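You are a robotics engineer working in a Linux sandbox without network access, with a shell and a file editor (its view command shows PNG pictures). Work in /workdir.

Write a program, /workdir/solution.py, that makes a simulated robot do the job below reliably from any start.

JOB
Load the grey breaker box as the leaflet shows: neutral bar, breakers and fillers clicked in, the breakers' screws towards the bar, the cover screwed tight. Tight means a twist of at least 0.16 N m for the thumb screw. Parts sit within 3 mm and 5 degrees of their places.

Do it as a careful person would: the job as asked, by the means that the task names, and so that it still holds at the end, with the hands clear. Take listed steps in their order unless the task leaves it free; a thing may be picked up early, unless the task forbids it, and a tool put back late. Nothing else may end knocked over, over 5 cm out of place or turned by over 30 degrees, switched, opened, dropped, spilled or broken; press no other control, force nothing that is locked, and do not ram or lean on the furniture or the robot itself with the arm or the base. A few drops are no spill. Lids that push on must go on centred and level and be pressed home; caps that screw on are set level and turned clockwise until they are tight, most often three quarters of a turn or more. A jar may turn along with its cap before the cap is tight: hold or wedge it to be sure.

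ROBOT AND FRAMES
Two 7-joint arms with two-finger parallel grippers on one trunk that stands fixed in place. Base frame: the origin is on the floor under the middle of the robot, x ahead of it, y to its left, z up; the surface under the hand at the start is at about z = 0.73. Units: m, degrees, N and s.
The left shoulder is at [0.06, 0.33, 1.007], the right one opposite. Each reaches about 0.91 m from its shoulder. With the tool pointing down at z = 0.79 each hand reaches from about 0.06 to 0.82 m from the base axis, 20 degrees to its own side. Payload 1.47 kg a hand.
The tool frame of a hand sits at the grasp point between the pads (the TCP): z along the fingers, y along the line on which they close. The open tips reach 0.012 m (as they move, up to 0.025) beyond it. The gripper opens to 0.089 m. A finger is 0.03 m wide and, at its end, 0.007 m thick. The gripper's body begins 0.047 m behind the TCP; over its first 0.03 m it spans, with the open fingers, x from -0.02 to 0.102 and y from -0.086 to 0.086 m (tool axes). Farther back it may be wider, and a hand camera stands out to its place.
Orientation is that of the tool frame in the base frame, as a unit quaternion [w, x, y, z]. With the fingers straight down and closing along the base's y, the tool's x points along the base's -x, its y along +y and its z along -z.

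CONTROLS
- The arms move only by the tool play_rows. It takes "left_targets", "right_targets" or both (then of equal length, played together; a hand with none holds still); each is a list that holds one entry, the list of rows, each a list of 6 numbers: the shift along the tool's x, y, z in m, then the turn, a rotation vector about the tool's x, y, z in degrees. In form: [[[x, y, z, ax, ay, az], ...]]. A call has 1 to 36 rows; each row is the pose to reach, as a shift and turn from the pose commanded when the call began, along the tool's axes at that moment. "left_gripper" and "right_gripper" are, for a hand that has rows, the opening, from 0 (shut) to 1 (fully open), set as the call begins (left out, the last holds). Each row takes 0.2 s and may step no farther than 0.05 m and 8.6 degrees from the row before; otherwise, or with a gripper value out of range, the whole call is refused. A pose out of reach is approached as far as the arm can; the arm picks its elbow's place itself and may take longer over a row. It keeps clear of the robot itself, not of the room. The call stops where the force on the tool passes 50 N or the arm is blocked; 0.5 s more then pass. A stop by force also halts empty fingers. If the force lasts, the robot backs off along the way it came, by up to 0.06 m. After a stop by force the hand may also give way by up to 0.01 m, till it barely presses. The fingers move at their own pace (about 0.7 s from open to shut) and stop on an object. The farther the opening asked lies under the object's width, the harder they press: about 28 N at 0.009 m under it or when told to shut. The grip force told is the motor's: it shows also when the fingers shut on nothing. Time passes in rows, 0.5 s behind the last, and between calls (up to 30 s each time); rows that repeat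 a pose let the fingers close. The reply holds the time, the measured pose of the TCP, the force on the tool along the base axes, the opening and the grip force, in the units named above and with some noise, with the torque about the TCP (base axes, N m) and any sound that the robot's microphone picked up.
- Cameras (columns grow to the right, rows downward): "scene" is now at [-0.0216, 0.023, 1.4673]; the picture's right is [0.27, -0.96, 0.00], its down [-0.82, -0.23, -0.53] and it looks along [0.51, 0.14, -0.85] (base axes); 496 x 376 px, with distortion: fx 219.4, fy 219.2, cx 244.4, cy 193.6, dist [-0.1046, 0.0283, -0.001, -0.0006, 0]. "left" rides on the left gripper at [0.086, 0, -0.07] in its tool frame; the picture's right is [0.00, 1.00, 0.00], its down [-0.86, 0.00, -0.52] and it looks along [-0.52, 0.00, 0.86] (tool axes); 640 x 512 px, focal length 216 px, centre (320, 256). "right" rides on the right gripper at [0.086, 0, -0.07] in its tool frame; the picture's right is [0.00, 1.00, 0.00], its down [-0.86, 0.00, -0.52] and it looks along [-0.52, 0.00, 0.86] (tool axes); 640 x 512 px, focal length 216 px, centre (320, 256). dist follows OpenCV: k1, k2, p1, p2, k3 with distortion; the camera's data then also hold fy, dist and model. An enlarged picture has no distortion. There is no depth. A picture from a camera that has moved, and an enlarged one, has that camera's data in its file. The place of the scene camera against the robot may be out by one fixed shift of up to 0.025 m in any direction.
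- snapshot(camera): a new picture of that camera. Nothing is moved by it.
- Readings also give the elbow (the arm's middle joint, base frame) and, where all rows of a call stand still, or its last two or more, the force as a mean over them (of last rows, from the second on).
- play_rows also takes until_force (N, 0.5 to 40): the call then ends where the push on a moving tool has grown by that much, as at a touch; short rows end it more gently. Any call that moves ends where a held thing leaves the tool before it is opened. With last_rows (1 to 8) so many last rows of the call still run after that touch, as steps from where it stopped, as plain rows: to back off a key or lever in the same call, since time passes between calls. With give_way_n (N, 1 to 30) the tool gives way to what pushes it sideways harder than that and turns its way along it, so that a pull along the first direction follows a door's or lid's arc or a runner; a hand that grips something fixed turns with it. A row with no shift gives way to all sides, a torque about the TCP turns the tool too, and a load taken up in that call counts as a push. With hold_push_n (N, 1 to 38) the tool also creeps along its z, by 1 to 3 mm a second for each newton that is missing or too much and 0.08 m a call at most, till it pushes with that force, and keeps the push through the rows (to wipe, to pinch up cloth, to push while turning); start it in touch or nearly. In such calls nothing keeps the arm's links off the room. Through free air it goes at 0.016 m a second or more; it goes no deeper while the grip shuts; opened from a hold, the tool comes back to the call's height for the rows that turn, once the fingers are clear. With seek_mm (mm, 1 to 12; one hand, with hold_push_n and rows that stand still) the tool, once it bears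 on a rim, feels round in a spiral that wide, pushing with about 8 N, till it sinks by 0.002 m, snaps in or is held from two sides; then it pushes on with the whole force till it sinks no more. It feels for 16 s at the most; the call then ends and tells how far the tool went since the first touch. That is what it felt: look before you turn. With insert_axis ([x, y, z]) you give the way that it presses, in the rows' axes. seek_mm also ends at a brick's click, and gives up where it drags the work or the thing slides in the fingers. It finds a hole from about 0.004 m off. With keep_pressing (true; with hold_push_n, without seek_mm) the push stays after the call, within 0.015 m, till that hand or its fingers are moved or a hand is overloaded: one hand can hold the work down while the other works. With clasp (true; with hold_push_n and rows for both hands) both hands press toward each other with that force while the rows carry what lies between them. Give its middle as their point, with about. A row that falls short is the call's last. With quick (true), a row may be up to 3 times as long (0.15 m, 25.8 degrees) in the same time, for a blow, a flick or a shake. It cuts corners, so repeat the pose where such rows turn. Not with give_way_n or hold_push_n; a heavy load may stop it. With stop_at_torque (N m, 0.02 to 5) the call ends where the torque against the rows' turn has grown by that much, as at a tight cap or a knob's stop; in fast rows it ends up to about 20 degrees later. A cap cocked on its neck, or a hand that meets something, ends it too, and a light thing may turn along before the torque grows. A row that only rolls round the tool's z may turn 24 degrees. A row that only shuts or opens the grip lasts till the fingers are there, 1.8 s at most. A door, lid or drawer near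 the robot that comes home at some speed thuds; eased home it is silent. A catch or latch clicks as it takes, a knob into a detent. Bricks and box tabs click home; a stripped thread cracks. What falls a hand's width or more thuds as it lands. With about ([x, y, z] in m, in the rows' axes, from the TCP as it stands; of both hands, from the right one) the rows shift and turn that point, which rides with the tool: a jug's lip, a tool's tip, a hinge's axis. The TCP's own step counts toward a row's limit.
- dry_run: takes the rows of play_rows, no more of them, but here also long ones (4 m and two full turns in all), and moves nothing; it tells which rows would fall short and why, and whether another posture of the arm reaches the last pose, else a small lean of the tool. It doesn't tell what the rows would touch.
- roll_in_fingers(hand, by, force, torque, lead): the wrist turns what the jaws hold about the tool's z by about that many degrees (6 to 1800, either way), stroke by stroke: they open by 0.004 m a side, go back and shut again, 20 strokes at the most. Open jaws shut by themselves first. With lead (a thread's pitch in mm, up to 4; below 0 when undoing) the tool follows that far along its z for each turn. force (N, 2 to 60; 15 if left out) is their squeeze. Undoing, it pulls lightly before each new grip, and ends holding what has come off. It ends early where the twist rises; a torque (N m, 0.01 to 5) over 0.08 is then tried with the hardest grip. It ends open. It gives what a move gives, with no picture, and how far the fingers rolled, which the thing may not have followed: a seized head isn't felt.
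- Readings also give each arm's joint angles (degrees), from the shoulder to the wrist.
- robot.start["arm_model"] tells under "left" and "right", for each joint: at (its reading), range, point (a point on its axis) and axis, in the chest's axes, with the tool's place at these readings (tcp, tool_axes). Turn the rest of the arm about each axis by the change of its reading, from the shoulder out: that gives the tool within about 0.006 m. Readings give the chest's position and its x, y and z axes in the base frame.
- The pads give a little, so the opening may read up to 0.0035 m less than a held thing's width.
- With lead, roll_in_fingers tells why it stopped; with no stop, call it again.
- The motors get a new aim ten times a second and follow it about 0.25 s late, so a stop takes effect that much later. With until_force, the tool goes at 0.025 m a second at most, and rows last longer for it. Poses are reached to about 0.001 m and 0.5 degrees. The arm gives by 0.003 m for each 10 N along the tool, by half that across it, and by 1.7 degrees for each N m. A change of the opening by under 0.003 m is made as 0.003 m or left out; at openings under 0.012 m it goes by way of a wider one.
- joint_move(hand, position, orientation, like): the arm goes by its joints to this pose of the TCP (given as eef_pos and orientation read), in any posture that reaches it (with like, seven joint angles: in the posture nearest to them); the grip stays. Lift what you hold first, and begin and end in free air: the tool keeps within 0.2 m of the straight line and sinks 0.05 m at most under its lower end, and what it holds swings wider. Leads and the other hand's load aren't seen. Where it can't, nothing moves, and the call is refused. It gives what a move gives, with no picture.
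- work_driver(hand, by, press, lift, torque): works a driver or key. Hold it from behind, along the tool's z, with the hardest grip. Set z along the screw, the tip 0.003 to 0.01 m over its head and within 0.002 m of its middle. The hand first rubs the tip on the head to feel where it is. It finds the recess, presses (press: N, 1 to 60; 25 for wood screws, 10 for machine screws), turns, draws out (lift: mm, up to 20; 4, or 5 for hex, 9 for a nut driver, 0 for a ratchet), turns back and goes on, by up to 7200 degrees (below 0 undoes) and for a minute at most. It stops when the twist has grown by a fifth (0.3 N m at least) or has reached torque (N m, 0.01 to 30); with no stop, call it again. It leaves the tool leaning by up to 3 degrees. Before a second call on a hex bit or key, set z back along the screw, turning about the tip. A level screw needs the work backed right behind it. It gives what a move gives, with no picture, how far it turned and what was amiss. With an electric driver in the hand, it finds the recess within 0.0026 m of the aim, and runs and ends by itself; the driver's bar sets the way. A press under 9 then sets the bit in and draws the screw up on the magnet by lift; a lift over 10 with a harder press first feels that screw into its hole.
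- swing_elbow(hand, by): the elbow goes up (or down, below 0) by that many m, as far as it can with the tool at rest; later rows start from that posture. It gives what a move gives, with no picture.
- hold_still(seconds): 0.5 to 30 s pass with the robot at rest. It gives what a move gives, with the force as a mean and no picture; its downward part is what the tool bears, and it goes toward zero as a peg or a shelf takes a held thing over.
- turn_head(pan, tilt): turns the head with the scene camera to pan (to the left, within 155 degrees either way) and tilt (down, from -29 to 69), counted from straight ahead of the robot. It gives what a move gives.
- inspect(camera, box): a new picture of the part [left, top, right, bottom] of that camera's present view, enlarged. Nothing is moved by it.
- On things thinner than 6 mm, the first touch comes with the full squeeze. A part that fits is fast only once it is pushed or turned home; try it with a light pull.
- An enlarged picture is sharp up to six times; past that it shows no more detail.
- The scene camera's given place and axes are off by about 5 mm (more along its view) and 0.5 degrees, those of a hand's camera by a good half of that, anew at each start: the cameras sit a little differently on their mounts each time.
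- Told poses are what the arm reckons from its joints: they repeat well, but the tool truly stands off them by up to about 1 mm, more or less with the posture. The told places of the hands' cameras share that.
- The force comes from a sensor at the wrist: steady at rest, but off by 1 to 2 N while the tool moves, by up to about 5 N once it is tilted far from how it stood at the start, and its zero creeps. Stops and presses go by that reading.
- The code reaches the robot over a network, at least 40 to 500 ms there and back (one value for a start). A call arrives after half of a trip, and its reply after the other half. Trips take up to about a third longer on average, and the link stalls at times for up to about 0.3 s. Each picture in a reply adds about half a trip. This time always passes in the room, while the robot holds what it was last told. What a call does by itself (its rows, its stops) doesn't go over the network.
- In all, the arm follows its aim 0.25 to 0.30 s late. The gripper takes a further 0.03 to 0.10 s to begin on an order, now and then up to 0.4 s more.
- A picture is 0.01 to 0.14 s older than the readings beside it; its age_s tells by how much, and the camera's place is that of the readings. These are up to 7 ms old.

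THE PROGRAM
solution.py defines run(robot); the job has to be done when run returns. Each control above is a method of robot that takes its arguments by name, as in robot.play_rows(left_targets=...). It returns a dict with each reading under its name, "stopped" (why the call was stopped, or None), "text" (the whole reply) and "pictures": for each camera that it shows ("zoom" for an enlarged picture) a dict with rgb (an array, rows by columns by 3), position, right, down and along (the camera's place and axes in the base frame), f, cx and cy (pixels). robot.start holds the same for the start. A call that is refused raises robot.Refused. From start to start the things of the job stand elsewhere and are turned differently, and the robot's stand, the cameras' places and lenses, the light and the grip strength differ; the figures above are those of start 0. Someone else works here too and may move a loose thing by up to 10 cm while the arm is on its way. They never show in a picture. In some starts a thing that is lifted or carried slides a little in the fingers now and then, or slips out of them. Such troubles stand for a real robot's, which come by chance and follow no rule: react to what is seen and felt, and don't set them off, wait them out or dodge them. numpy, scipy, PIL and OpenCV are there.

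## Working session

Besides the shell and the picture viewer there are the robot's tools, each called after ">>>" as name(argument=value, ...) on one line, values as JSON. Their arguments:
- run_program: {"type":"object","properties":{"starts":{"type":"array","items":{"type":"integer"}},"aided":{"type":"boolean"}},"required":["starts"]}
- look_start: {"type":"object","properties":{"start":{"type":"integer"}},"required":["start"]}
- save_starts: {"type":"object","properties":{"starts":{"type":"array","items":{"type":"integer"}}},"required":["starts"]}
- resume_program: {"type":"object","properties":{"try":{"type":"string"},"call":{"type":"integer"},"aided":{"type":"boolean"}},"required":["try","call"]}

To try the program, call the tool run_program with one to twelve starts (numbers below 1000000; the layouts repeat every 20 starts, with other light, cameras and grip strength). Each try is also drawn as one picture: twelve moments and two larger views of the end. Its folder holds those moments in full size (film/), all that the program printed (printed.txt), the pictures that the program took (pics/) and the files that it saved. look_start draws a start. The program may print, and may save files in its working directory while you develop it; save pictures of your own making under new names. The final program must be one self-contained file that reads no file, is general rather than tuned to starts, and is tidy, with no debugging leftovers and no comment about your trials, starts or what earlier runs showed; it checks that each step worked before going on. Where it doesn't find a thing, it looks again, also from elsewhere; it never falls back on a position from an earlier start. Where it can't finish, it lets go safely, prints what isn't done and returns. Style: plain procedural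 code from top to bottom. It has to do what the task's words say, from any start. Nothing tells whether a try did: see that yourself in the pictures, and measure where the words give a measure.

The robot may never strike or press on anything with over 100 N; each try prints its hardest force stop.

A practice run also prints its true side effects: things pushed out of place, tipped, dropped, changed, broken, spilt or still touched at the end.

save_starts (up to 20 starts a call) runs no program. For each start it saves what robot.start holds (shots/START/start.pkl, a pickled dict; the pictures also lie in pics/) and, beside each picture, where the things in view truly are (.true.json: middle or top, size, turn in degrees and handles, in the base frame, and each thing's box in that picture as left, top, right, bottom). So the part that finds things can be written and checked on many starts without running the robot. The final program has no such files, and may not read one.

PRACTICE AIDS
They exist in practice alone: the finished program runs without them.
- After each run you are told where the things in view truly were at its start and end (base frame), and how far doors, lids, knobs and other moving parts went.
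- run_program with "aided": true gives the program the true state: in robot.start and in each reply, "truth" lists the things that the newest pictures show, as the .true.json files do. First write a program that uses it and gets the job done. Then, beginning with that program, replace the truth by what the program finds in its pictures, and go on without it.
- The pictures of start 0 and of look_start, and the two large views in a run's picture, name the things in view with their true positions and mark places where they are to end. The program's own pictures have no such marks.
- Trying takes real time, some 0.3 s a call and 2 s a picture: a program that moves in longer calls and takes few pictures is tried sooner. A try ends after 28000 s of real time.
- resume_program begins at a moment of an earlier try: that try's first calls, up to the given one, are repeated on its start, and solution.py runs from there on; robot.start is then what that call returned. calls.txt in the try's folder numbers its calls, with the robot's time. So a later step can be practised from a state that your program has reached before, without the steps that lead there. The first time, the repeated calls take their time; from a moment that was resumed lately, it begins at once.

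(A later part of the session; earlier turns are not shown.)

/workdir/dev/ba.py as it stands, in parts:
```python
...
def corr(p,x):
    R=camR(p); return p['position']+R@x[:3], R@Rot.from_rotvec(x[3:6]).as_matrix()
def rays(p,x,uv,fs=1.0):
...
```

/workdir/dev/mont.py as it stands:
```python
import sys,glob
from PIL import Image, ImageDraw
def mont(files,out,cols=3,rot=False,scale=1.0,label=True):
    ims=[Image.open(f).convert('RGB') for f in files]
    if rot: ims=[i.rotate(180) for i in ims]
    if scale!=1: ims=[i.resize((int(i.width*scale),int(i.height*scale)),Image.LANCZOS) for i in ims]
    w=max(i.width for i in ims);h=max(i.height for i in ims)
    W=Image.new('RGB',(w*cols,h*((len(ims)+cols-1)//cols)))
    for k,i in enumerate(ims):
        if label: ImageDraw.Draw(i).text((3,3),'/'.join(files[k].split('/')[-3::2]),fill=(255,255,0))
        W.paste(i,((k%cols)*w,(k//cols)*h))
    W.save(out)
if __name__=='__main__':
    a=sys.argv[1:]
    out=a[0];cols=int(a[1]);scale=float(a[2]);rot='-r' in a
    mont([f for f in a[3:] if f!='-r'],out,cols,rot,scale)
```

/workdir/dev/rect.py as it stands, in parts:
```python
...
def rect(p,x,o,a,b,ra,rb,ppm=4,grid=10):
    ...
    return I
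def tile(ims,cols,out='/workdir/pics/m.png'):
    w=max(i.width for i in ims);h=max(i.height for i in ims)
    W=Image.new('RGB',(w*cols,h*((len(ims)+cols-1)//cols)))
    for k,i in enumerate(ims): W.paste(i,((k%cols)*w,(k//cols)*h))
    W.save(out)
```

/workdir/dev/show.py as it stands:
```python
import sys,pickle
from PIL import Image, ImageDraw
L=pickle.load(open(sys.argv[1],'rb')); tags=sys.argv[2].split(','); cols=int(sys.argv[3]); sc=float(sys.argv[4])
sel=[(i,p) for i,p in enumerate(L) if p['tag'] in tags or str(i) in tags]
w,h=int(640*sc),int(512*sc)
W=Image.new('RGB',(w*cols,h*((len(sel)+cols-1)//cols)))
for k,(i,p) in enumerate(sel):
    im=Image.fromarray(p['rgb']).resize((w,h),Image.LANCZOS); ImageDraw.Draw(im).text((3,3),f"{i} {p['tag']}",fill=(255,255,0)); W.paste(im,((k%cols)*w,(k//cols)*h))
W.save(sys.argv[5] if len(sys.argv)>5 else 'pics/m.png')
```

```bash
cd /workdir
mkdir -p src; cat > src/a_geometry.py <<'EOF'
import cv2
import numpy as np
from scipy.spatial import ConvexHull
from scipy.spatial.transform import Rotation

MM = 0.001
BOARD_Z = 0.742
TABLE_Z = 0.730
HANDS = ("left", "right")
OTHER = {"left": "right", "right": "left"}
SIDE = {"left": 1.0, "right": -1.0}


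# ---------------------------------------------------------------- poses (4 x 4 matrices)

def frame(axes=None, origin=(0.0, 0.0, 0.0)):
    pose = np.eye(4)
    if axes is not None:
        pose[:3, :3] = axes
    pose[:3, 3] = origin
    return pose


def shift(x=0.0, y=0.0, z=0.0):
    return frame(None, (x, y, z))


def turn(axis, degrees):
    return frame(Rotation.from_euler(axis, degrees, degrees=True).as_matrix())


def inverse(pose):
    axes = np.swapaxes(pose[..., :3, :3], -1, -2)
    result = np.zeros_like(pose)
    result[..., :3, :3] = axes
    result[..., :3, 3] = -np.einsum("...ij,...j->...i", axes, pose[..., :3, 3])
    result[..., 3, 3] = 1.0
    return result


def carry(pose, points):
    return np.asarray(points) @ pose[:3, :3].T + pose[:3, 3]


def unit(vectors):
    return vectors / np.maximum(np.linalg.norm(vectors, axis=-1, keepdims=True), 1e-12)


def rotation_vector(axes):
    return Rotation.from_matrix(axes).as_rotvec()


def nudged(pose, step, pivot):
    """The pose shifted by step[:3] and turned by the rotation vector step[3:] about pivot."""
    axes = Rotation.from_rotvec(step[3:]).as_matrix()
    return frame(axes, pivot + step[:3] - axes @ pivot) @ pose


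def apart(first, second, point=(0.0, 0.0, 0.0)):
    """Distance (m) between two poses at a point that rides with them, and the angle (degrees)."""
    angle = np.linalg.norm(rotation_vector(first[:3, :3].T @ second[:3, :3]))
    return np.linalg.norm(carry(first, point) - carry(second, point)), np.degrees(angle)


def heading(pose):
    return np.degrees(np.arctan2(pose[1, 0], pose[0, 0]))


DOWN = frame(np.diag([-1.0, 1.0, -1.0]))
EOF
cat > src/b_shapes.py <<'EOF'


# ---------------------------------------------------------------- shapes of the things (mm)

# Colours as log brightness, log red/green and log blue/green.
COLOURS = {
    "board": (4.80, 0.24, -0.32), "black": (3.95, 0.02, 0.00), "grey": (4.85, 0.00, 0.03),
    "white": (5.35, 0.01, -0.03), "red": (4.35, 1.15, -0.10), "blue": (4.30, -0.55, 0.65),
    "green": (4.35, -0.65, -0.55), "copper": (4.45, 0.60, -0.55), "wood": (5.10, 0.12, -0.38),
    "hole": (4.00, 0.12, -0.15), "hand": (3.60, 0.02, 0.00)}
COLOUR_INDEX = {name: index for index, name in enumerate(COLOURS)}
COLOUR_TABLE = np.array(list(COLOURS.values()))

PITCH = 25.4
SLOT_Y = 14.0
SLOT_Z = 11.0
HOLDER_Y = -54.0
HOLDER_Z = 28.0
RIM_Z = 62.0
COVER_TOP = 7.0
HOLES = [(-146.5, -71.5), (146.5, 71.5), (146.5, -71.5), (-146.5, 71.5)]


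def solid(corners, colour):
    """A convex solid: its planes, and its edges with the normals of the two faces at each."""
    corners = np.array(corners, float) * MM
    hull = ConvexHull(corners)
    normals = hull.equations[:, :3]
    edges = [(*corners[np.delete(face, k)], normals[i], normals[j])
             for i, face in enumerate(hull.simplices) for k, j in enumerate(hull.neighbors[i])
             if i < j and normals[i] @ normals[j] < 0.99999]
    planes = np.unique(np.round(hull.equations, 6) + 0.0, axis=0)
    return {"corners": corners, "faces": corners[hull.simplices], "normals": normals,
            "planes": planes, "edges": np.array(edges), "colour": COLOUR_INDEX[colour]}


def block(x, y, z, colour, top=(0, 0), foot=(0, 0)):
    """A box over the ranges x, y, z; top and foot are chamfers as (inset, height)."""
    levels = {(z[0], foot[0]), (z[0] + foot[1], 0), (z[1] - top[1], 0), (z[1], top[0])}
    return solid([(a, b, height) for height, inset in sorted(levels)
                  for a in (x[0] + inset, x[1] - inset) for b in (y[0] + inset, y[1] - inset)], colour)


def drum(x, y, radius, z, colour, sides=12):
    angles = np.arange(sides) * 2 * np.pi / sides
    radius = radius * 2 / (1 + np.cos(np.pi / sides))
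    return solid([(x + radius * np.cos(a), y + radius * np.sin(a), height)
                  for a in angles for height in z], colour)


def span(half, middle=0.0):
    return middle - half, middle + half


def shape(solids, boxes, spacing=3.0):
    """Solids for seeing, sampled along their edges, and plain boxes for keeping clear."""
    planes = np.tile([0.0, 0.0, 0.0, -1.0], (len(solids), max(len(s["planes"]) for s in solids), 1))
    samples, owners = [], []
    for index, piece in enumerate(solids):
        planes[index, :len(piece["planes"])] = piece["planes"]
        for start, end, first, second in piece["edges"]:
            length = np.linalg.norm(end - start)
            count = max(round(length / (spacing * MM)), int(length > 1.2 * MM))
            for share in (np.arange(count) + 0.5) / max(count, 1):
                samples.append((start + share * (end - start), (end - start) / length, first, second))
                owners.append(index)
    corners = np.vstack([s["corners"] for s in solids])
    middle = (corners.min(0) + corners.max(0)) / 2
    limits = np.array(boxes, float) * MM
    return {"solids": solids, "planes": planes, "colours": np.array([s["colour"] for s in solids]),
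            "samples": np.array(samples), "owners": np.array(owners),
            "corners": corners[ConvexHull(corners).vertices], "middle": middle,
            "radius": np.linalg.norm(corners - middle, axis=1).max(),
            "box middles": limits.mean(2), "box halves": (limits[:, :, 1] - limits[:, :, 0]) / 2}


def breaker_shape(poles, colour):
    """x across, y along (the screw at -y), z up from the foot."""
    half = (poles * PITCH - 0.6) / 2
    toggle = span(half - 5), (3.0, 12.0), (63.5, 72.5)
    solids = [block(span(half - 1), span(37.2), (0, 6), "black", foot=(1, 1.5)),
              block(span(half), span(37.5), (5, 45), "black", top=(1, 2), foot=(1, 1.5)),
              block(span(half - 0.3), span(22), (45, 63.5), colour, top=(1, 2)),
              block(*toggle, "black", top=(0.8, 2))]
    solids += [drum((pole - (poles - 1) / 2) * PITCH, -30, 4.3, (45, 47), "white") for pole in range(poles)]
    return shape(solids, [(span(half), span(37.5), (0, 45)), (span(half), span(22), (45, 63.5)), toggle])


def housing_shape():
    """x along the row of slots, y away from the neutral bar, z up from the underside."""
    walls = [(span(160), (-85, -81.5), (0, RIM_Z)), (span(160), (81.5, 85), (0, RIM_Z)),
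             ((-160, -156.5), span(81.5), (0, RIM_Z)), ((156.5, 160), span(81.5), (0, RIM_Z))]
    floor = span(156.5), span(81.5), (0, 4)
    bosses = [(span(10, x), span(10, y), (RIM_Z - 20, RIM_Z)) for x, y in HOLES]
    rails = [(span(131), span(2.5, SLOT_Y + side * 40.6), (4, 20)) for side in (-1, 1)]
    tray = span(128), span(38.5, SLOT_Y), (4, SLOT_Z)
    holder = span(59), span(9, HOLDER_Y), (4, HOLDER_Z)
    clips = [(span(10.5, end * 45), span(1.7, HOLDER_Y + side * 7.3), (HOLDER_Z, HOLDER_Z + 8))
             for end in (-1, 1) for side in (-1, 1)]
    stops = [(span(1.7, end * 57.3), span(9, HOLDER_Y), (HOLDER_Z, HOLDER_Z + 8)) for end in (-1, 1)]
    solids = [block(*box, "grey") for box in walls + bosses + [floor]]
    solids += [block(*box, "black") for box in rails + clips + stops + [tray, holder]]
    solids += [block(span(1, k * PITCH), span(38.5, SLOT_Y), (SLOT_Z, 16), "black") for k in range(-5, 6)]
    solids += [block(span(7, (k - 4.5) * PITCH), span(11, 33.5), (SLOT_Z, SLOT_Z + 0.1), "copper")
               for k in range(10)]
    solids += [drum(x, y, 3.1, (RIM_Z, RIM_Z + 0.05), "hole") for x, y in HOLES]
    inside = span(131), span(43, SLOT_Y), (4, 20)
    return shape(solids, walls + bosses + clips + [floor, inside, holder], spacing=6.0)


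def cover_shape():
    """Axes as the housing's, z up from the lower edge of its lip."""
    z = (0, COVER_TOP)
    window = span(23, SLOT_Y)
    plate = [(span(164), (-89, window[0]), z), (span(164), (window[1], 89), z),
             ((-164, -128), window, z), ((128, 164), window, z)]
    handles = [(span(6, end * 149), span(25), (COVER_TOP, 29)) for end in (-1, 1)]
    solids = [block(x, y, (COVER_TOP - 3, COVER_TOP), "grey") for x, y, _ in plate]
    solids += [block(span(164), sorted((side * 86, side * 89)), z, "grey") for side in (-1, 1)]
    solids += [block(sorted((end * 161, end * 164)), span(86), z, "grey") for end in (-1, 1)]
    solids += [block(*box, "black", top=(1, 1)) for box in handles]
    solids += [block(span(100), span(21, -47), (COVER_TOP, COVER_TOP + 0.1), "white")]
    solids += [drum(x, y, 3.5, (COVER_TOP, COVER_TOP + 0.05), "hole") for x, y in HOLES]
    return shape(solids, plate + handles, spacing=6.0)


def bar_shape():
    """x along, z up from the underside (the screws on top)."""
    body = span(55), span(5), (0, 16)
    screws = [drum(k * 11.6, 0, 3, (16, 18), "white", 8) for k in range(-4, 5)]
    return shape([block(*body, "white", foot=(0.8, 1.2))] + screws, [body])


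def filler_shape():
    boxes = [(span(11.5), span(22.5), (0, 6)), (span(12.4), span(27), (6, 8.5)), (span(6), span(13), (8.5, 27))]
    return shape([block(*box, "black", top=(1, 1) if box is boxes[2] else (0, 0)) for box in boxes], boxes, 2.0)


def screw_shape():
    """z up from the tip of the shank."""
    return shape([drum(0, 0, 2.8, (0, 13), "grey", 8), drum(0, 0, 11.4, (13, 25), "black", 24)],
                 [(span(3), span(3), (0, 13)), (span(11.5), span(11.5), (13, 25))])


def rack_shape():
    box = span(38), span(38), (0, 18)
    return shape([block(*box, "wood")], [box])


SHAPES = {"red": breaker_shape(1, "red"), "blue": breaker_shape(1, "blue"), "green": breaker_shape(2, "green"),
          "housing": housing_shape(), "cover": cover_shape(), "bar": bar_shape(),
          "filler": filler_shape(), "screw": screw_shape(), "rack": rack_shape()}


def tip_depth(width):
    """How far the fingertips reach beyond the TCP at this opening."""
    return np.sqrt(0.055 ** 2 - (width / 2 - 0.009) ** 2) - 0.030


def gripper_boxes(width):
    """The fingers, their links, the body, the camera and the wrist in the tool frame (mm)."""
    gap, tip = width / 2 / MM, tip_depth(width) / MM
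    knuckle = np.interp(gap, (0, 13, 26, 44.5), (51, 64, 74, 86))
    front = np.interp(gap, (0, 13, 26, 44.5), (-32, -36, -42, -52))
    finger = [(span(15), (gap, gap + 7), (tip - 39, tip)),
              (span(8.5), (gap + 7, gap + 13), (tip - 40, tip - 9)),
              (span(14), (max(gap - 3, 0), gap + 19), (-48, tip - 39)),
              (span(12), (gap + 19, gap + 33), (-62, tip - 45)),
              (span(7), (gap + 33, knuckle), (-90, front))]
    boxes = finger + [(x, (-y[1], -y[0]), z) for x, y, z in finger]
    return boxes + [((-24, 32), span(52), (-85, -47)), (span(38), span(52), (-160, -85)),
                    ((-59, -30), span(17), (-122, -80)), ((70, 111), span(14), (-102, -65)),
                    ((36, 88), span(8), (-128, -86)), (span(50), span(50), (-290, -160))]


def gripper_shape(width):
    boxes = gripper_boxes(width)
    return shape([block(*box, "hand") for box in boxes], boxes, spacing=200.0)
EOF
cat > src/c_contours.py <<'EOF'


# ---------------------------------------------------------------- fitting shapes to pictures

CHROMA_WEIGHT = np.array([1.0, 1.6, 1.6])
STEPS = np.arange(-14, 15)


def colour_features(rgb):
    logs = np.log(np.maximum(rgb, 0) + 6.0)
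    return np.stack([logs.mean(-1), logs[..., 0] - logs[..., 1], logs[..., 2] - logs[..., 1]], -1)


def pixels(view, points):
    """Columns and rows (array indices) of points of the base frame, and their depths."""
    local = (points - view["camera"][:3, 3]) @ view["camera"][:3, :3]
    depth = np.maximum(local[..., 2], 1e-6)
    return local[..., :2] * (view["f"] / depth)[..., None] + view["centre"], local[..., 2]


def in_picture(view, spots, depth, margin=3):
    rows, columns = view["rgb"].shape[:2]
    return ((depth > 0.02) & (spots > margin).all(-1)
            & (spots[..., 0] < columns - 1 - margin) & (spots[..., 1] < rows - 1 - margin))


def first_hits(scene, origin, directions):
    """For each ray the index of the thing that it meets first (-1: none), the solid and its colour."""
    nearest = np.full(len(directions), np.inf)
    things, solids = np.full(len(directions), -1), np.zeros(len(directions), int)
    colours = np.full(len(directions), COLOUR_INDEX["board"])
    for index, (form, pose) in enumerate(scene):
        middle = carry(pose, form["middle"]) - origin
        near = np.flatnonzero(np.linalg.norm(np.cross(directions, middle), axis=1) < form["radius"])
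        if not len(near):
            continue
        normals = form["planes"][..., :3].astype(np.float32)
        height = (normals @ carry(inverse(pose), origin) + form["planes"][..., 3]).astype(np.float32)
        slope = np.tensordot((directions[near] @ pose[:3, :3]).astype(np.float32), normals, (1, 2))
        crossing = -height / np.where(slope == 0, 1e-12, slope)
        enter = np.where(slope < 0, crossing, -np.inf).max(2)
        leave = np.where(slope >= 0, crossing, np.inf).min(2)
        enter[(enter > leave) | (enter < 0.012)] = np.inf
        closer = enter.min(1) < nearest[near]
        rays, which = near[closer], enter.argmin(1)[closer]
        nearest[rays], things[rays], solids[rays] = enter.min(1)[closer], index, which
        colours[rays] = form["colours"][which]
    return things, solids, colours


def outline(form, pose, view, scene):
    """The points on the thing's edges where the picture must change colour.

    Gives the points and their outward normals in the base frame, the change of colour to be
    expected across each, and the solids that they lie on.
    """
    origin = view["camera"][:3, 3]
    points, tangents, first, second = np.moveaxis(form["samples"], 1, 0)
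    sight = carry(inverse(pose), origin) - points
    edge = ((first * sight).sum(1) > 0) != ((second * sight).sum(1) > 0)
    normals = unit(np.cross(sight, tangents))
    normals *= np.sign((normals * (first + second)).sum(1))[:, None]
    points, normals = carry(pose, points), normals @ pose[:3, :3].T
    chosen = np.flatnonzero(edge & in_picture(view, *pixels(view, points)))
    points, normals, owners = points[chosen], normals[chosen], form["owners"][chosen]
    rays = np.vstack([unit(points + side * MM * normals - origin) for side in (-0.3, 0.3, 1.5)])
    hits = first_hits([(form, pose)] + scene + view["hands"], origin, rays)
    things, solids, colours = (np.reshape(found, (3, -1)) for found in hits)
    change = (COLOUR_TABLE[colours[1]] - COLOUR_TABLE[colours[0]]) * CHROMA_WEIGHT
    keep = ((things[0] == 0) & (solids[0] == owners) & (np.linalg.norm(change, axis=1) > 0.45)
            & (colours[1] == colours[2]) & (colours[1] != COLOUR_INDEX["hand"]))
    return points[keep], normals[keep], unit(change[keep]), owners[keep]


def probe(form, pose, view, scene, reach):
    """Looks across the outline, up to reach either way, for the expected changes of colour."""
    points, normals, change, owners = outline(form, pose, view, scene)
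    if not len(points):
        return None
    spots, depth = pixels(view, points)
    step = np.maximum(reach / 11, 0.45 * depth / view["f"])
    across = pixels(view, points + normals * step[:, None])[0] - spots
    along = across[:, ::-1] * (1, -1)
    level = int(np.clip(np.round(np.log2(np.median(np.linalg.norm(across, axis=1)))), 0, 3))
    if level not in view["blurred"]:
        view["blurred"][level] = cv2.GaussianBlur(view["rgb"].astype(np.float32), (0, 0), 0.7 * 2 ** level)
    profile = 0.0
    for aside in (-1.5, 0.0, 1.5):
        grid = (spots + aside * along)[:, None] + STEPS[:, None] * across[:, None]
        profile += cv2.remap(view["blurred"][level], grid.astype(np.float32), None, cv2.INTER_LINEAR,
                             borderMode=cv2.BORDER_REPLICATE) / 3
    features = colour_features(profile) * CHROMA_WEIGHT
    strength = np.einsum("nkc,nc->nk", features[:, 6:] - features[:, :-6], change)
    slope = np.linalg.norm(profile[:, 4:-2] - profile[:, 2:-4], axis=2)
    before, middle, after = slope[:, :-2], slope[:, 1:-1], slope[:, 2:]
    peak = (middle > before) & (middle >= after)
    place = STEPS[4:-4] + 0.5 * (before - after) / np.minimum(before - 2 * middle + after, -1e-6)
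    sharpness = middle / np.maximum(slope.max(1, keepdims=True), 1e-6)
    return {"points": points, "normals": normals, "owners": owners, "pixel": depth / view["f"],
            "offsets": np.where(peak, place, 0) * step[:, None], "view": view,
            "strengths": np.where(peak, np.clip(strength[:, 1:-1] / 0.35, 0, 1) ** 2 * sharpness, 0)}


def settle(probes, levers, prior, pull, reach):
    """The small step that best lays the outlines on the edges found.

    levers tell how far each outline point moves outward for each unknown. prior is the
    stiffness that holds the step to pull. Gives the step and how well each point is matched.
    """
    offsets = np.vstack([p["offsets"] for p in probes])
    strengths = np.vstack([p["strengths"] for p in probes])
    floor = np.maximum(0.35 * MM, 0.55 * np.concatenate([p["pixel"] for p in probes]))
    step = np.zeros(levers.shape[1])
    for width in reach * np.array([0.7, 0.7, 0.5, 0.5, 0.35, 0.35, 0.25, 0.25]):
        sigma = np.maximum(width, floor)
        misses = offsets - (levers @ step)[:, None]
        merits = strengths * np.exp(-0.5 * (misses / sigma[:, None]) ** 2)
        best = np.arange(len(merits)), merits.argmax(1)
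        weights = merits[best] / (merits[best] + 0.15) / (3 * sigma) ** 2
        step += np.linalg.solve(levers.T @ (levers * weights[:, None]) + prior,
                                levers.T @ (weights * misses[best]) + prior @ (pull - step))
    misses = offsets - (levers @ step)[:, None]
    return step, (np.sqrt(strengths) * np.exp(-0.5 * (misses / (1.6 * floor[:, None])) ** 2)).max(1)


def motion_levers(found, pivot):
    return np.hstack([found["normals"], np.cross(found["points"] - pivot, found["normals"])])


def stiffness(shifts, turns, axes=np.eye(3)):
    """A prior from the play (mm and degrees) that is expected along and about the given axes."""
    blocks = np.kron(np.eye(2), axes)
    return blocks @ np.diag(np.r_[np.multiply(shifts, MM), np.radians(turns)] ** -2.0) @ blocks.T


RESTING = stiffness((30, 30, 0.7), (0.15, 0.15, 30))
LOOSE = stiffness((30, 30, 30), (30, 30, 30))


def fit(form, pose, views, scene, prior, reaches=(6, 3, 1.5)):
    """Refines a pose. Gives it with the share of the outline that is matched (0 if out of sight)."""
    start, matched = pose, np.zeros(1)
    for reach in np.multiply(reaches, MM):
        probes = [found for found in (probe(form, pose, view, scene, reach) for view in views) if found]
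        if sum(len(found["points"]) for found in probes) < 12:
            return start, 0.0
        pivot = carry(pose, form["middle"])
        pull = np.r_[carry(start, form["middle"]) - pivot, rotation_vector(start[:3, :3] @ pose[:3, :3].T)]
        step, matched = settle(probes, np.vstack([motion_levers(found, pivot) for found in probes]),
                               prior, pull, reach)
        pose = nudged(pose, step, pivot)
    return pose, float(matched.mean())


def fit_mount(form, pose, views, scene, reaches=(9, 6, 4, 2.5, 1.5, 1.5)):
    """Finds how the camera of these views sits on its hand, together with the pose of a resting thing."""
    start, mount, matched = pose, np.eye(4), np.zeros(1)
    prior = np.zeros((12, 12))
    prior[:6, :6], prior[6:, 6:] = RESTING, stiffness((6, 6, 12), (0.6, 0.6, 0.6))
    for reach in np.multiply(reaches, MM):
        moved = [dict(view, camera=view["told"] @ mount) for view in views]
        probes = [found for found in (probe(form, pose, view, scene, reach) for view in moved) if found]
        if len(probes) < 3:
            return pose, np.eye(4), 0.0
        pivot = carry(pose, form["middle"])
        levers = [np.hstack([motion_levers(found, pivot), -motion_levers(found, found["view"]["camera"][:3, 3])
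                             @ np.kron(np.eye(2), found["view"]["camera"][:3, :3])]) for found in probes]
        pull = np.r_[carry(start, form["middle"]) - pivot, rotation_vector(start[:3, :3] @ pose[:3, :3].T),
                     -mount[:3, 3], -rotation_vector(mount[:3, :3])]
        step, matched = settle(probes, np.vstack(levers), prior, pull, reach)
        pose = nudged(pose, step[:6], pivot)
        mount = mount @ frame(Rotation.from_rotvec(step[9:]).as_matrix(), step[6:9])
    return pose, mount, float(matched.mean())
EOF
cat > dev/lib.py <<'EOF'
import glob, pickle, json, time, sys
for _f in sorted(glob.glob('/workdir/src/[a-y]_*.py')): exec(compile(open(_f).read(), _f, 'exec'))
from PIL import Image, ImageDraw
np.set_printoptions(precision=4,suppress=True,linewidth=200)
_G={}
def oldview(p,mount=np.eye(4)):
    R=np.c_[p['right'],p['down'],p['along']]; u,s,v=np.linalg.svd(R); told=frame(u@v,p['position'])
    hands=[]
    for o in HANDS:
        w=round(p[o+'_w'],3)
        if w not in _G: _G[w]=gripper_shape(w)
        hands.append((_G[w],frame(p[o+'_pose'][1],p[o+'_pose'][0])))
    return dict(rgb=p['rgb'],told=told,camera=told@mount,f=p['f'],centre=np.array([p['cx'],p['cy']])-0.5,blurred={},hands=hands,hand=p['hand'],tag=p['tag'])
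def draw(view,scene,sc=1,reach=0.003,found=True):
    I=Image.fromarray(view['rgb']); I=I.resize((int(I.width*sc),int(I.height*sc)),Image.BICUBIC); d=ImageDraw.Draw(I)
    for i,(form,pose) in enumerate(scene):
        f=probe(form,pose,view,scene[:i]+scene[i+1:],reach)
        if not f: continue
        uv=(pixels(view,f['points'])[0]+0.5)*sc
        fl=np.maximum(0.35*MM,0.55*f['pixel'])
        m=(np.sqrt(f['strengths'])*np.exp(-0.5*(f['offsets']/(1.6*fl[:,None]))**2)).max(1)
        for (u,v),k in zip(uv,m): d.ellipse([u-1,v-1,u+1,v+1],fill=(0,255,0) if k>0.5 else (255,0,255))
    return I
def tile(ims,cols,out='/workdir/pics/m.png'):
    w=max(i.width for i in ims);h=max(i.height for i in ims)
    W=Image.new('RGB',(w*cols,h*((len(ims)+cols-1)//cols)))
    for k,i in enumerate(ims): W.paste(i,((k%cols)*w,(k//cols)*h))
    W.save(out)
def truth(i):
    T={}
    for c in ['scene','left','right']:
        for t in json.load(open(f'/workdir/shots/{i%20}/pics/000_{c}.true.json'))['things']: T[(t['name'],tuple(t['centre']))]=t
    return list(T.values())
def upright(t): return shift(*t['centre'][:2],t['foot_top_z'][0])@turn('z',t['yaw'])
def show(T): return f"{T[:3,3]*1000} rpy {Rotation.from_matrix(T[:3,:3]).as_euler('xyz',degrees=True).round(2)}"
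def edge_stats(form,pose,views,scene,reach=0.004,minn=8):
    """offsets of each model edge, by least squares over the views"""
    G={}
    for v in views:
        f=probe(form,pose,v,scene,reach)
        if not f: continue
        mer=f['strengths']*np.exp(-0.5*(f['offsets']/reach)**2); k=mer.argmax(1); r=np.arange(len(k))
        P=carry(inverse(pose),f['points']); N=f['normals']@pose[:3,:3]
        idx=[np.linalg.norm(form['samples'][:,0]-p,axis=1).argmin() for p in P]
        for j,p,n,o,m in zip(idx,P,N,f['offsets'][r,k],mer[r,k]):
            if m<0.3: continue
            t=form['samples'][j,1]; a=abs(t).argmax()
            if abs(t[a])<0.999: continue
            key=tuple('*' if b==a else round(p[b]*1000,1) for b in range(3))
            G.setdefault(key,[]).append(np.r_[n,o])
    for key,A in sorted(G.items(),key=lambda kv:str(kv[0])):
        A=np.array(A)
        if len(A)<minn: continue
        w=np.ones(len(A)); x=np.zeros(3)
        for _ in range(10):
            H=A[:,:3].T@(A[:,:3]*w[:,None])+0.02*np.eye(3); x=np.linalg.solve(H,A[:,:3].T@(w*A[:,3])); w=1/(1+((A[:,3]-A[:,:3]@x)/0.0003)**2)
        sd=0.3*np.sqrt(np.diag(np.linalg.inv(H)))
        print('  ',[float(k) if k!='*' else k for k in key],len(A),' '.join(f"{'xyz'[b]}={key[b]+x[b]*1000:.2f}({sd[b]:.1f})" for b in range(3) if key[b]!='*'))
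EOF
cat > dev/t1.py <<'EOF'
exec(open('/workdir/dev/lib.py').read())
L=pickle.load(open('runs/006_start15/log.pkl','rb'))
H=shift(0.48,0.035,0.742)@turn('z',-90)
for h in HANDS:
    V=[oldview(p) for p in L if p['hand']==h and p['tag']=='cal']
    t=time.time(); P,M,q=fit_mount(SHAPES['housing'],H,V,[]); print(h,show(P),'|',show(M),q,time.time()-t)
    if h=='left':
        V=[oldview(p,M) for p in L if p['hand']==h]
        P,q=fit(SHAPES['housing'],P,V,[],RESTING); print(show(P),q)
        edge_stats(SHAPES['housing'],P,V,[],minn=25)
        tile([draw(v,[(SHAPES['housing'],P)],1.4) for v in (V[0],V[1],V[12],V[20])],2)
EOF
python3 dev/t1.py
```

```text
left [479.9375  34.7291 741.7863] rpy [  0.2    0.1  -90.03] | [-1.1989  2.2328  1.9058] rpy [-0.    0.05  0.07] 0.614703195659442 2.539482593536377
[480.2631  34.7261 741.9789] rpy [  0.47   0.17 -90.04] 0.5556203118633303
   ['*', -29.1, 20.0] 454 y=-25.27(0.0) z=20.33(0.1)
   ['*', -29.1, 4.0] 360 y=-28.30(0.0) z=4.12(0.1)
   ['*', -45.0, 36.0] 43 y=-45.72(0.1) z=36.79(0.5)
   ['*', -45.0, 4.0] 49 y=-47.44(0.1) z=-2.17(0.3)
   ['*', -63.0, 36.0] 79 y=-59.31(0.1) z=35.34(0.2)
   ['*', -85.0, 0.0] 151 y=-86.01(0.1) z=4.41(1.0)
   ['*', -85.0, 62.0] 443 y=-85.23(0.0) z=61.76(0.1)
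   ['*', 22.5, 11.0] 262 y=22.33(0.0) z=11.78(0.1)
   ['*', 22.5, 11.1] 123 y=22.55(0.1) z=11.76(0.2)
   ['*', 44.5, 11.0] 83 y=44.78(0.1) z=11.17(0.3)
   ['*', 44.5, 11.1] 306 y=44.75(0.0) z=11.31(0.1)
   ['*', 57.1, 20.0] 626 y=54.80(0.1) z=21.17(0.1)
   ['*', 57.1, 4.0] 111 y=53.69(0.1) z=-1.36(0.4)
   ['*', 85.0, 0.0] 103 y=84.67(0.2) z=0.04(2.1)
   ['*', 85.0, 62.0] 350 y=84.96(0.0) z=60.39(0.1)
   [-107.3, '*', 11.0] 72 x=-107.23(0.2) z=11.20(0.4)
   [-121.3, '*', 11.1] 72 x=-121.02(0.3) z=12.13(0.4)
   [-128.0, '*', 16.0] 230 x=-131.19(0.2) z=11.75(0.3)
   [-131.0, '*', 20.0] 35 x=-132.36(0.4) z=18.98(0.7)
   [-131.0, 52.1, '*'] 25 x=-132.22(0.2) y=52.86(0.1)
   [-160.0, '*', 62.0] 62 x=-158.06(0.4) z=63.41(0.5)
   [-19.7, '*', 11.1] 96 x=-19.69(0.1) z=11.90(0.3)
   [-31.1, '*', 11.0] 84 x=-30.83(0.1) z=11.89(0.3)
   [-45.1, '*', 11.1] 76 x=-45.03(0.1) z=12.02(0.4)
   [-5.7, '*', 11.0] 105 x=-5.50(0.0) z=11.57(0.3)
   [-56.5, '*', 11.0] 72 x=-56.23(0.1) z=11.76(0.4)
   [-59.0, '*', 36.0] 54 x=-56.74(0.2) z=36.69(0.4)
   [-59.0, -45.0, '*'] 58 x=-60.47(0.1) y=-43.65(0.1)
   [-70.5, '*', 11.1] 72 x=-70.39(0.1) z=12.00(0.4)
   [-81.9, '*', 11.0] 72 x=-81.79(0.2) z=11.29(0.4)
   [-95.9, '*', 11.1] 72 x=-95.80(0.2) z=11.99(0.4)
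   [107.3, '*', 11.0] 69 x=107.33(0.1) z=11.89(0.3)
   [121.3, '*', 11.1] 69 x=121.63(0.1) z=11.85(0.3)
   [128.0, '*', 16.0] 200 x=126.77(0.1) z=17.09(0.2)
   [160.0, '*', 62.0] 233 x=159.90(0.1) z=61.85(0.2)
   [19.7, '*', 11.0] 36 x=19.83(0.2) z=10.99(1.5)
   [19.7, '*', 11.1] 60 x=20.00(0.2) z=10.95(2.0)
   [31.1, '*', 11.0] 52 x=31.19(0.3) z=10.62(2.0)
   [31.1, '*', 11.1] 34 x=30.99(0.2) z=11.00(1.6)
   [45.1, '*', 11.0] 32 x=45.30(0.1) z=11.07(1.7)
   [45.1, '*', 11.1] 40 x=45.47(0.4) z=10.94(2.0)
   [5.7, '*', 11.0] 60 x=5.69(0.1) z=11.71(2.0)
   [5.7, '*', 11.1] 36 x=5.53(0.3) z=11.07(1.4)
   [56.5, '*', 11.0] 40 x=56.74(0.5) z=10.61(2.0)
   [56.5, '*', 11.1] 32 x=56.47(0.1) z=10.97(1.7)
   [59.0, '*', 36.0] 36 x=56.85(0.1) z=36.60(0.5)
   [59.0, -45.0, '*'] 48 x=60.88(0.1) y=-44.05(0.1)
   [70.5, '*', 11.1] 72 x=70.75(0.1) z=11.70(0.3)
   [81.9, '*', 11.0] 70 x=81.91(0.1) z=11.78(0.3)
   [95.9, '*', 11.1] 70 x=96.19(0.1) z=11.78(0.3)
right [480.8518  34.635  742.6596] rpy [  0.19   0.09 -90.19] | [-1.187   1.845   4.3548] rpy [ 0.17 -0.31  0.15] 0.5428589141872311 2.514462471008301
```

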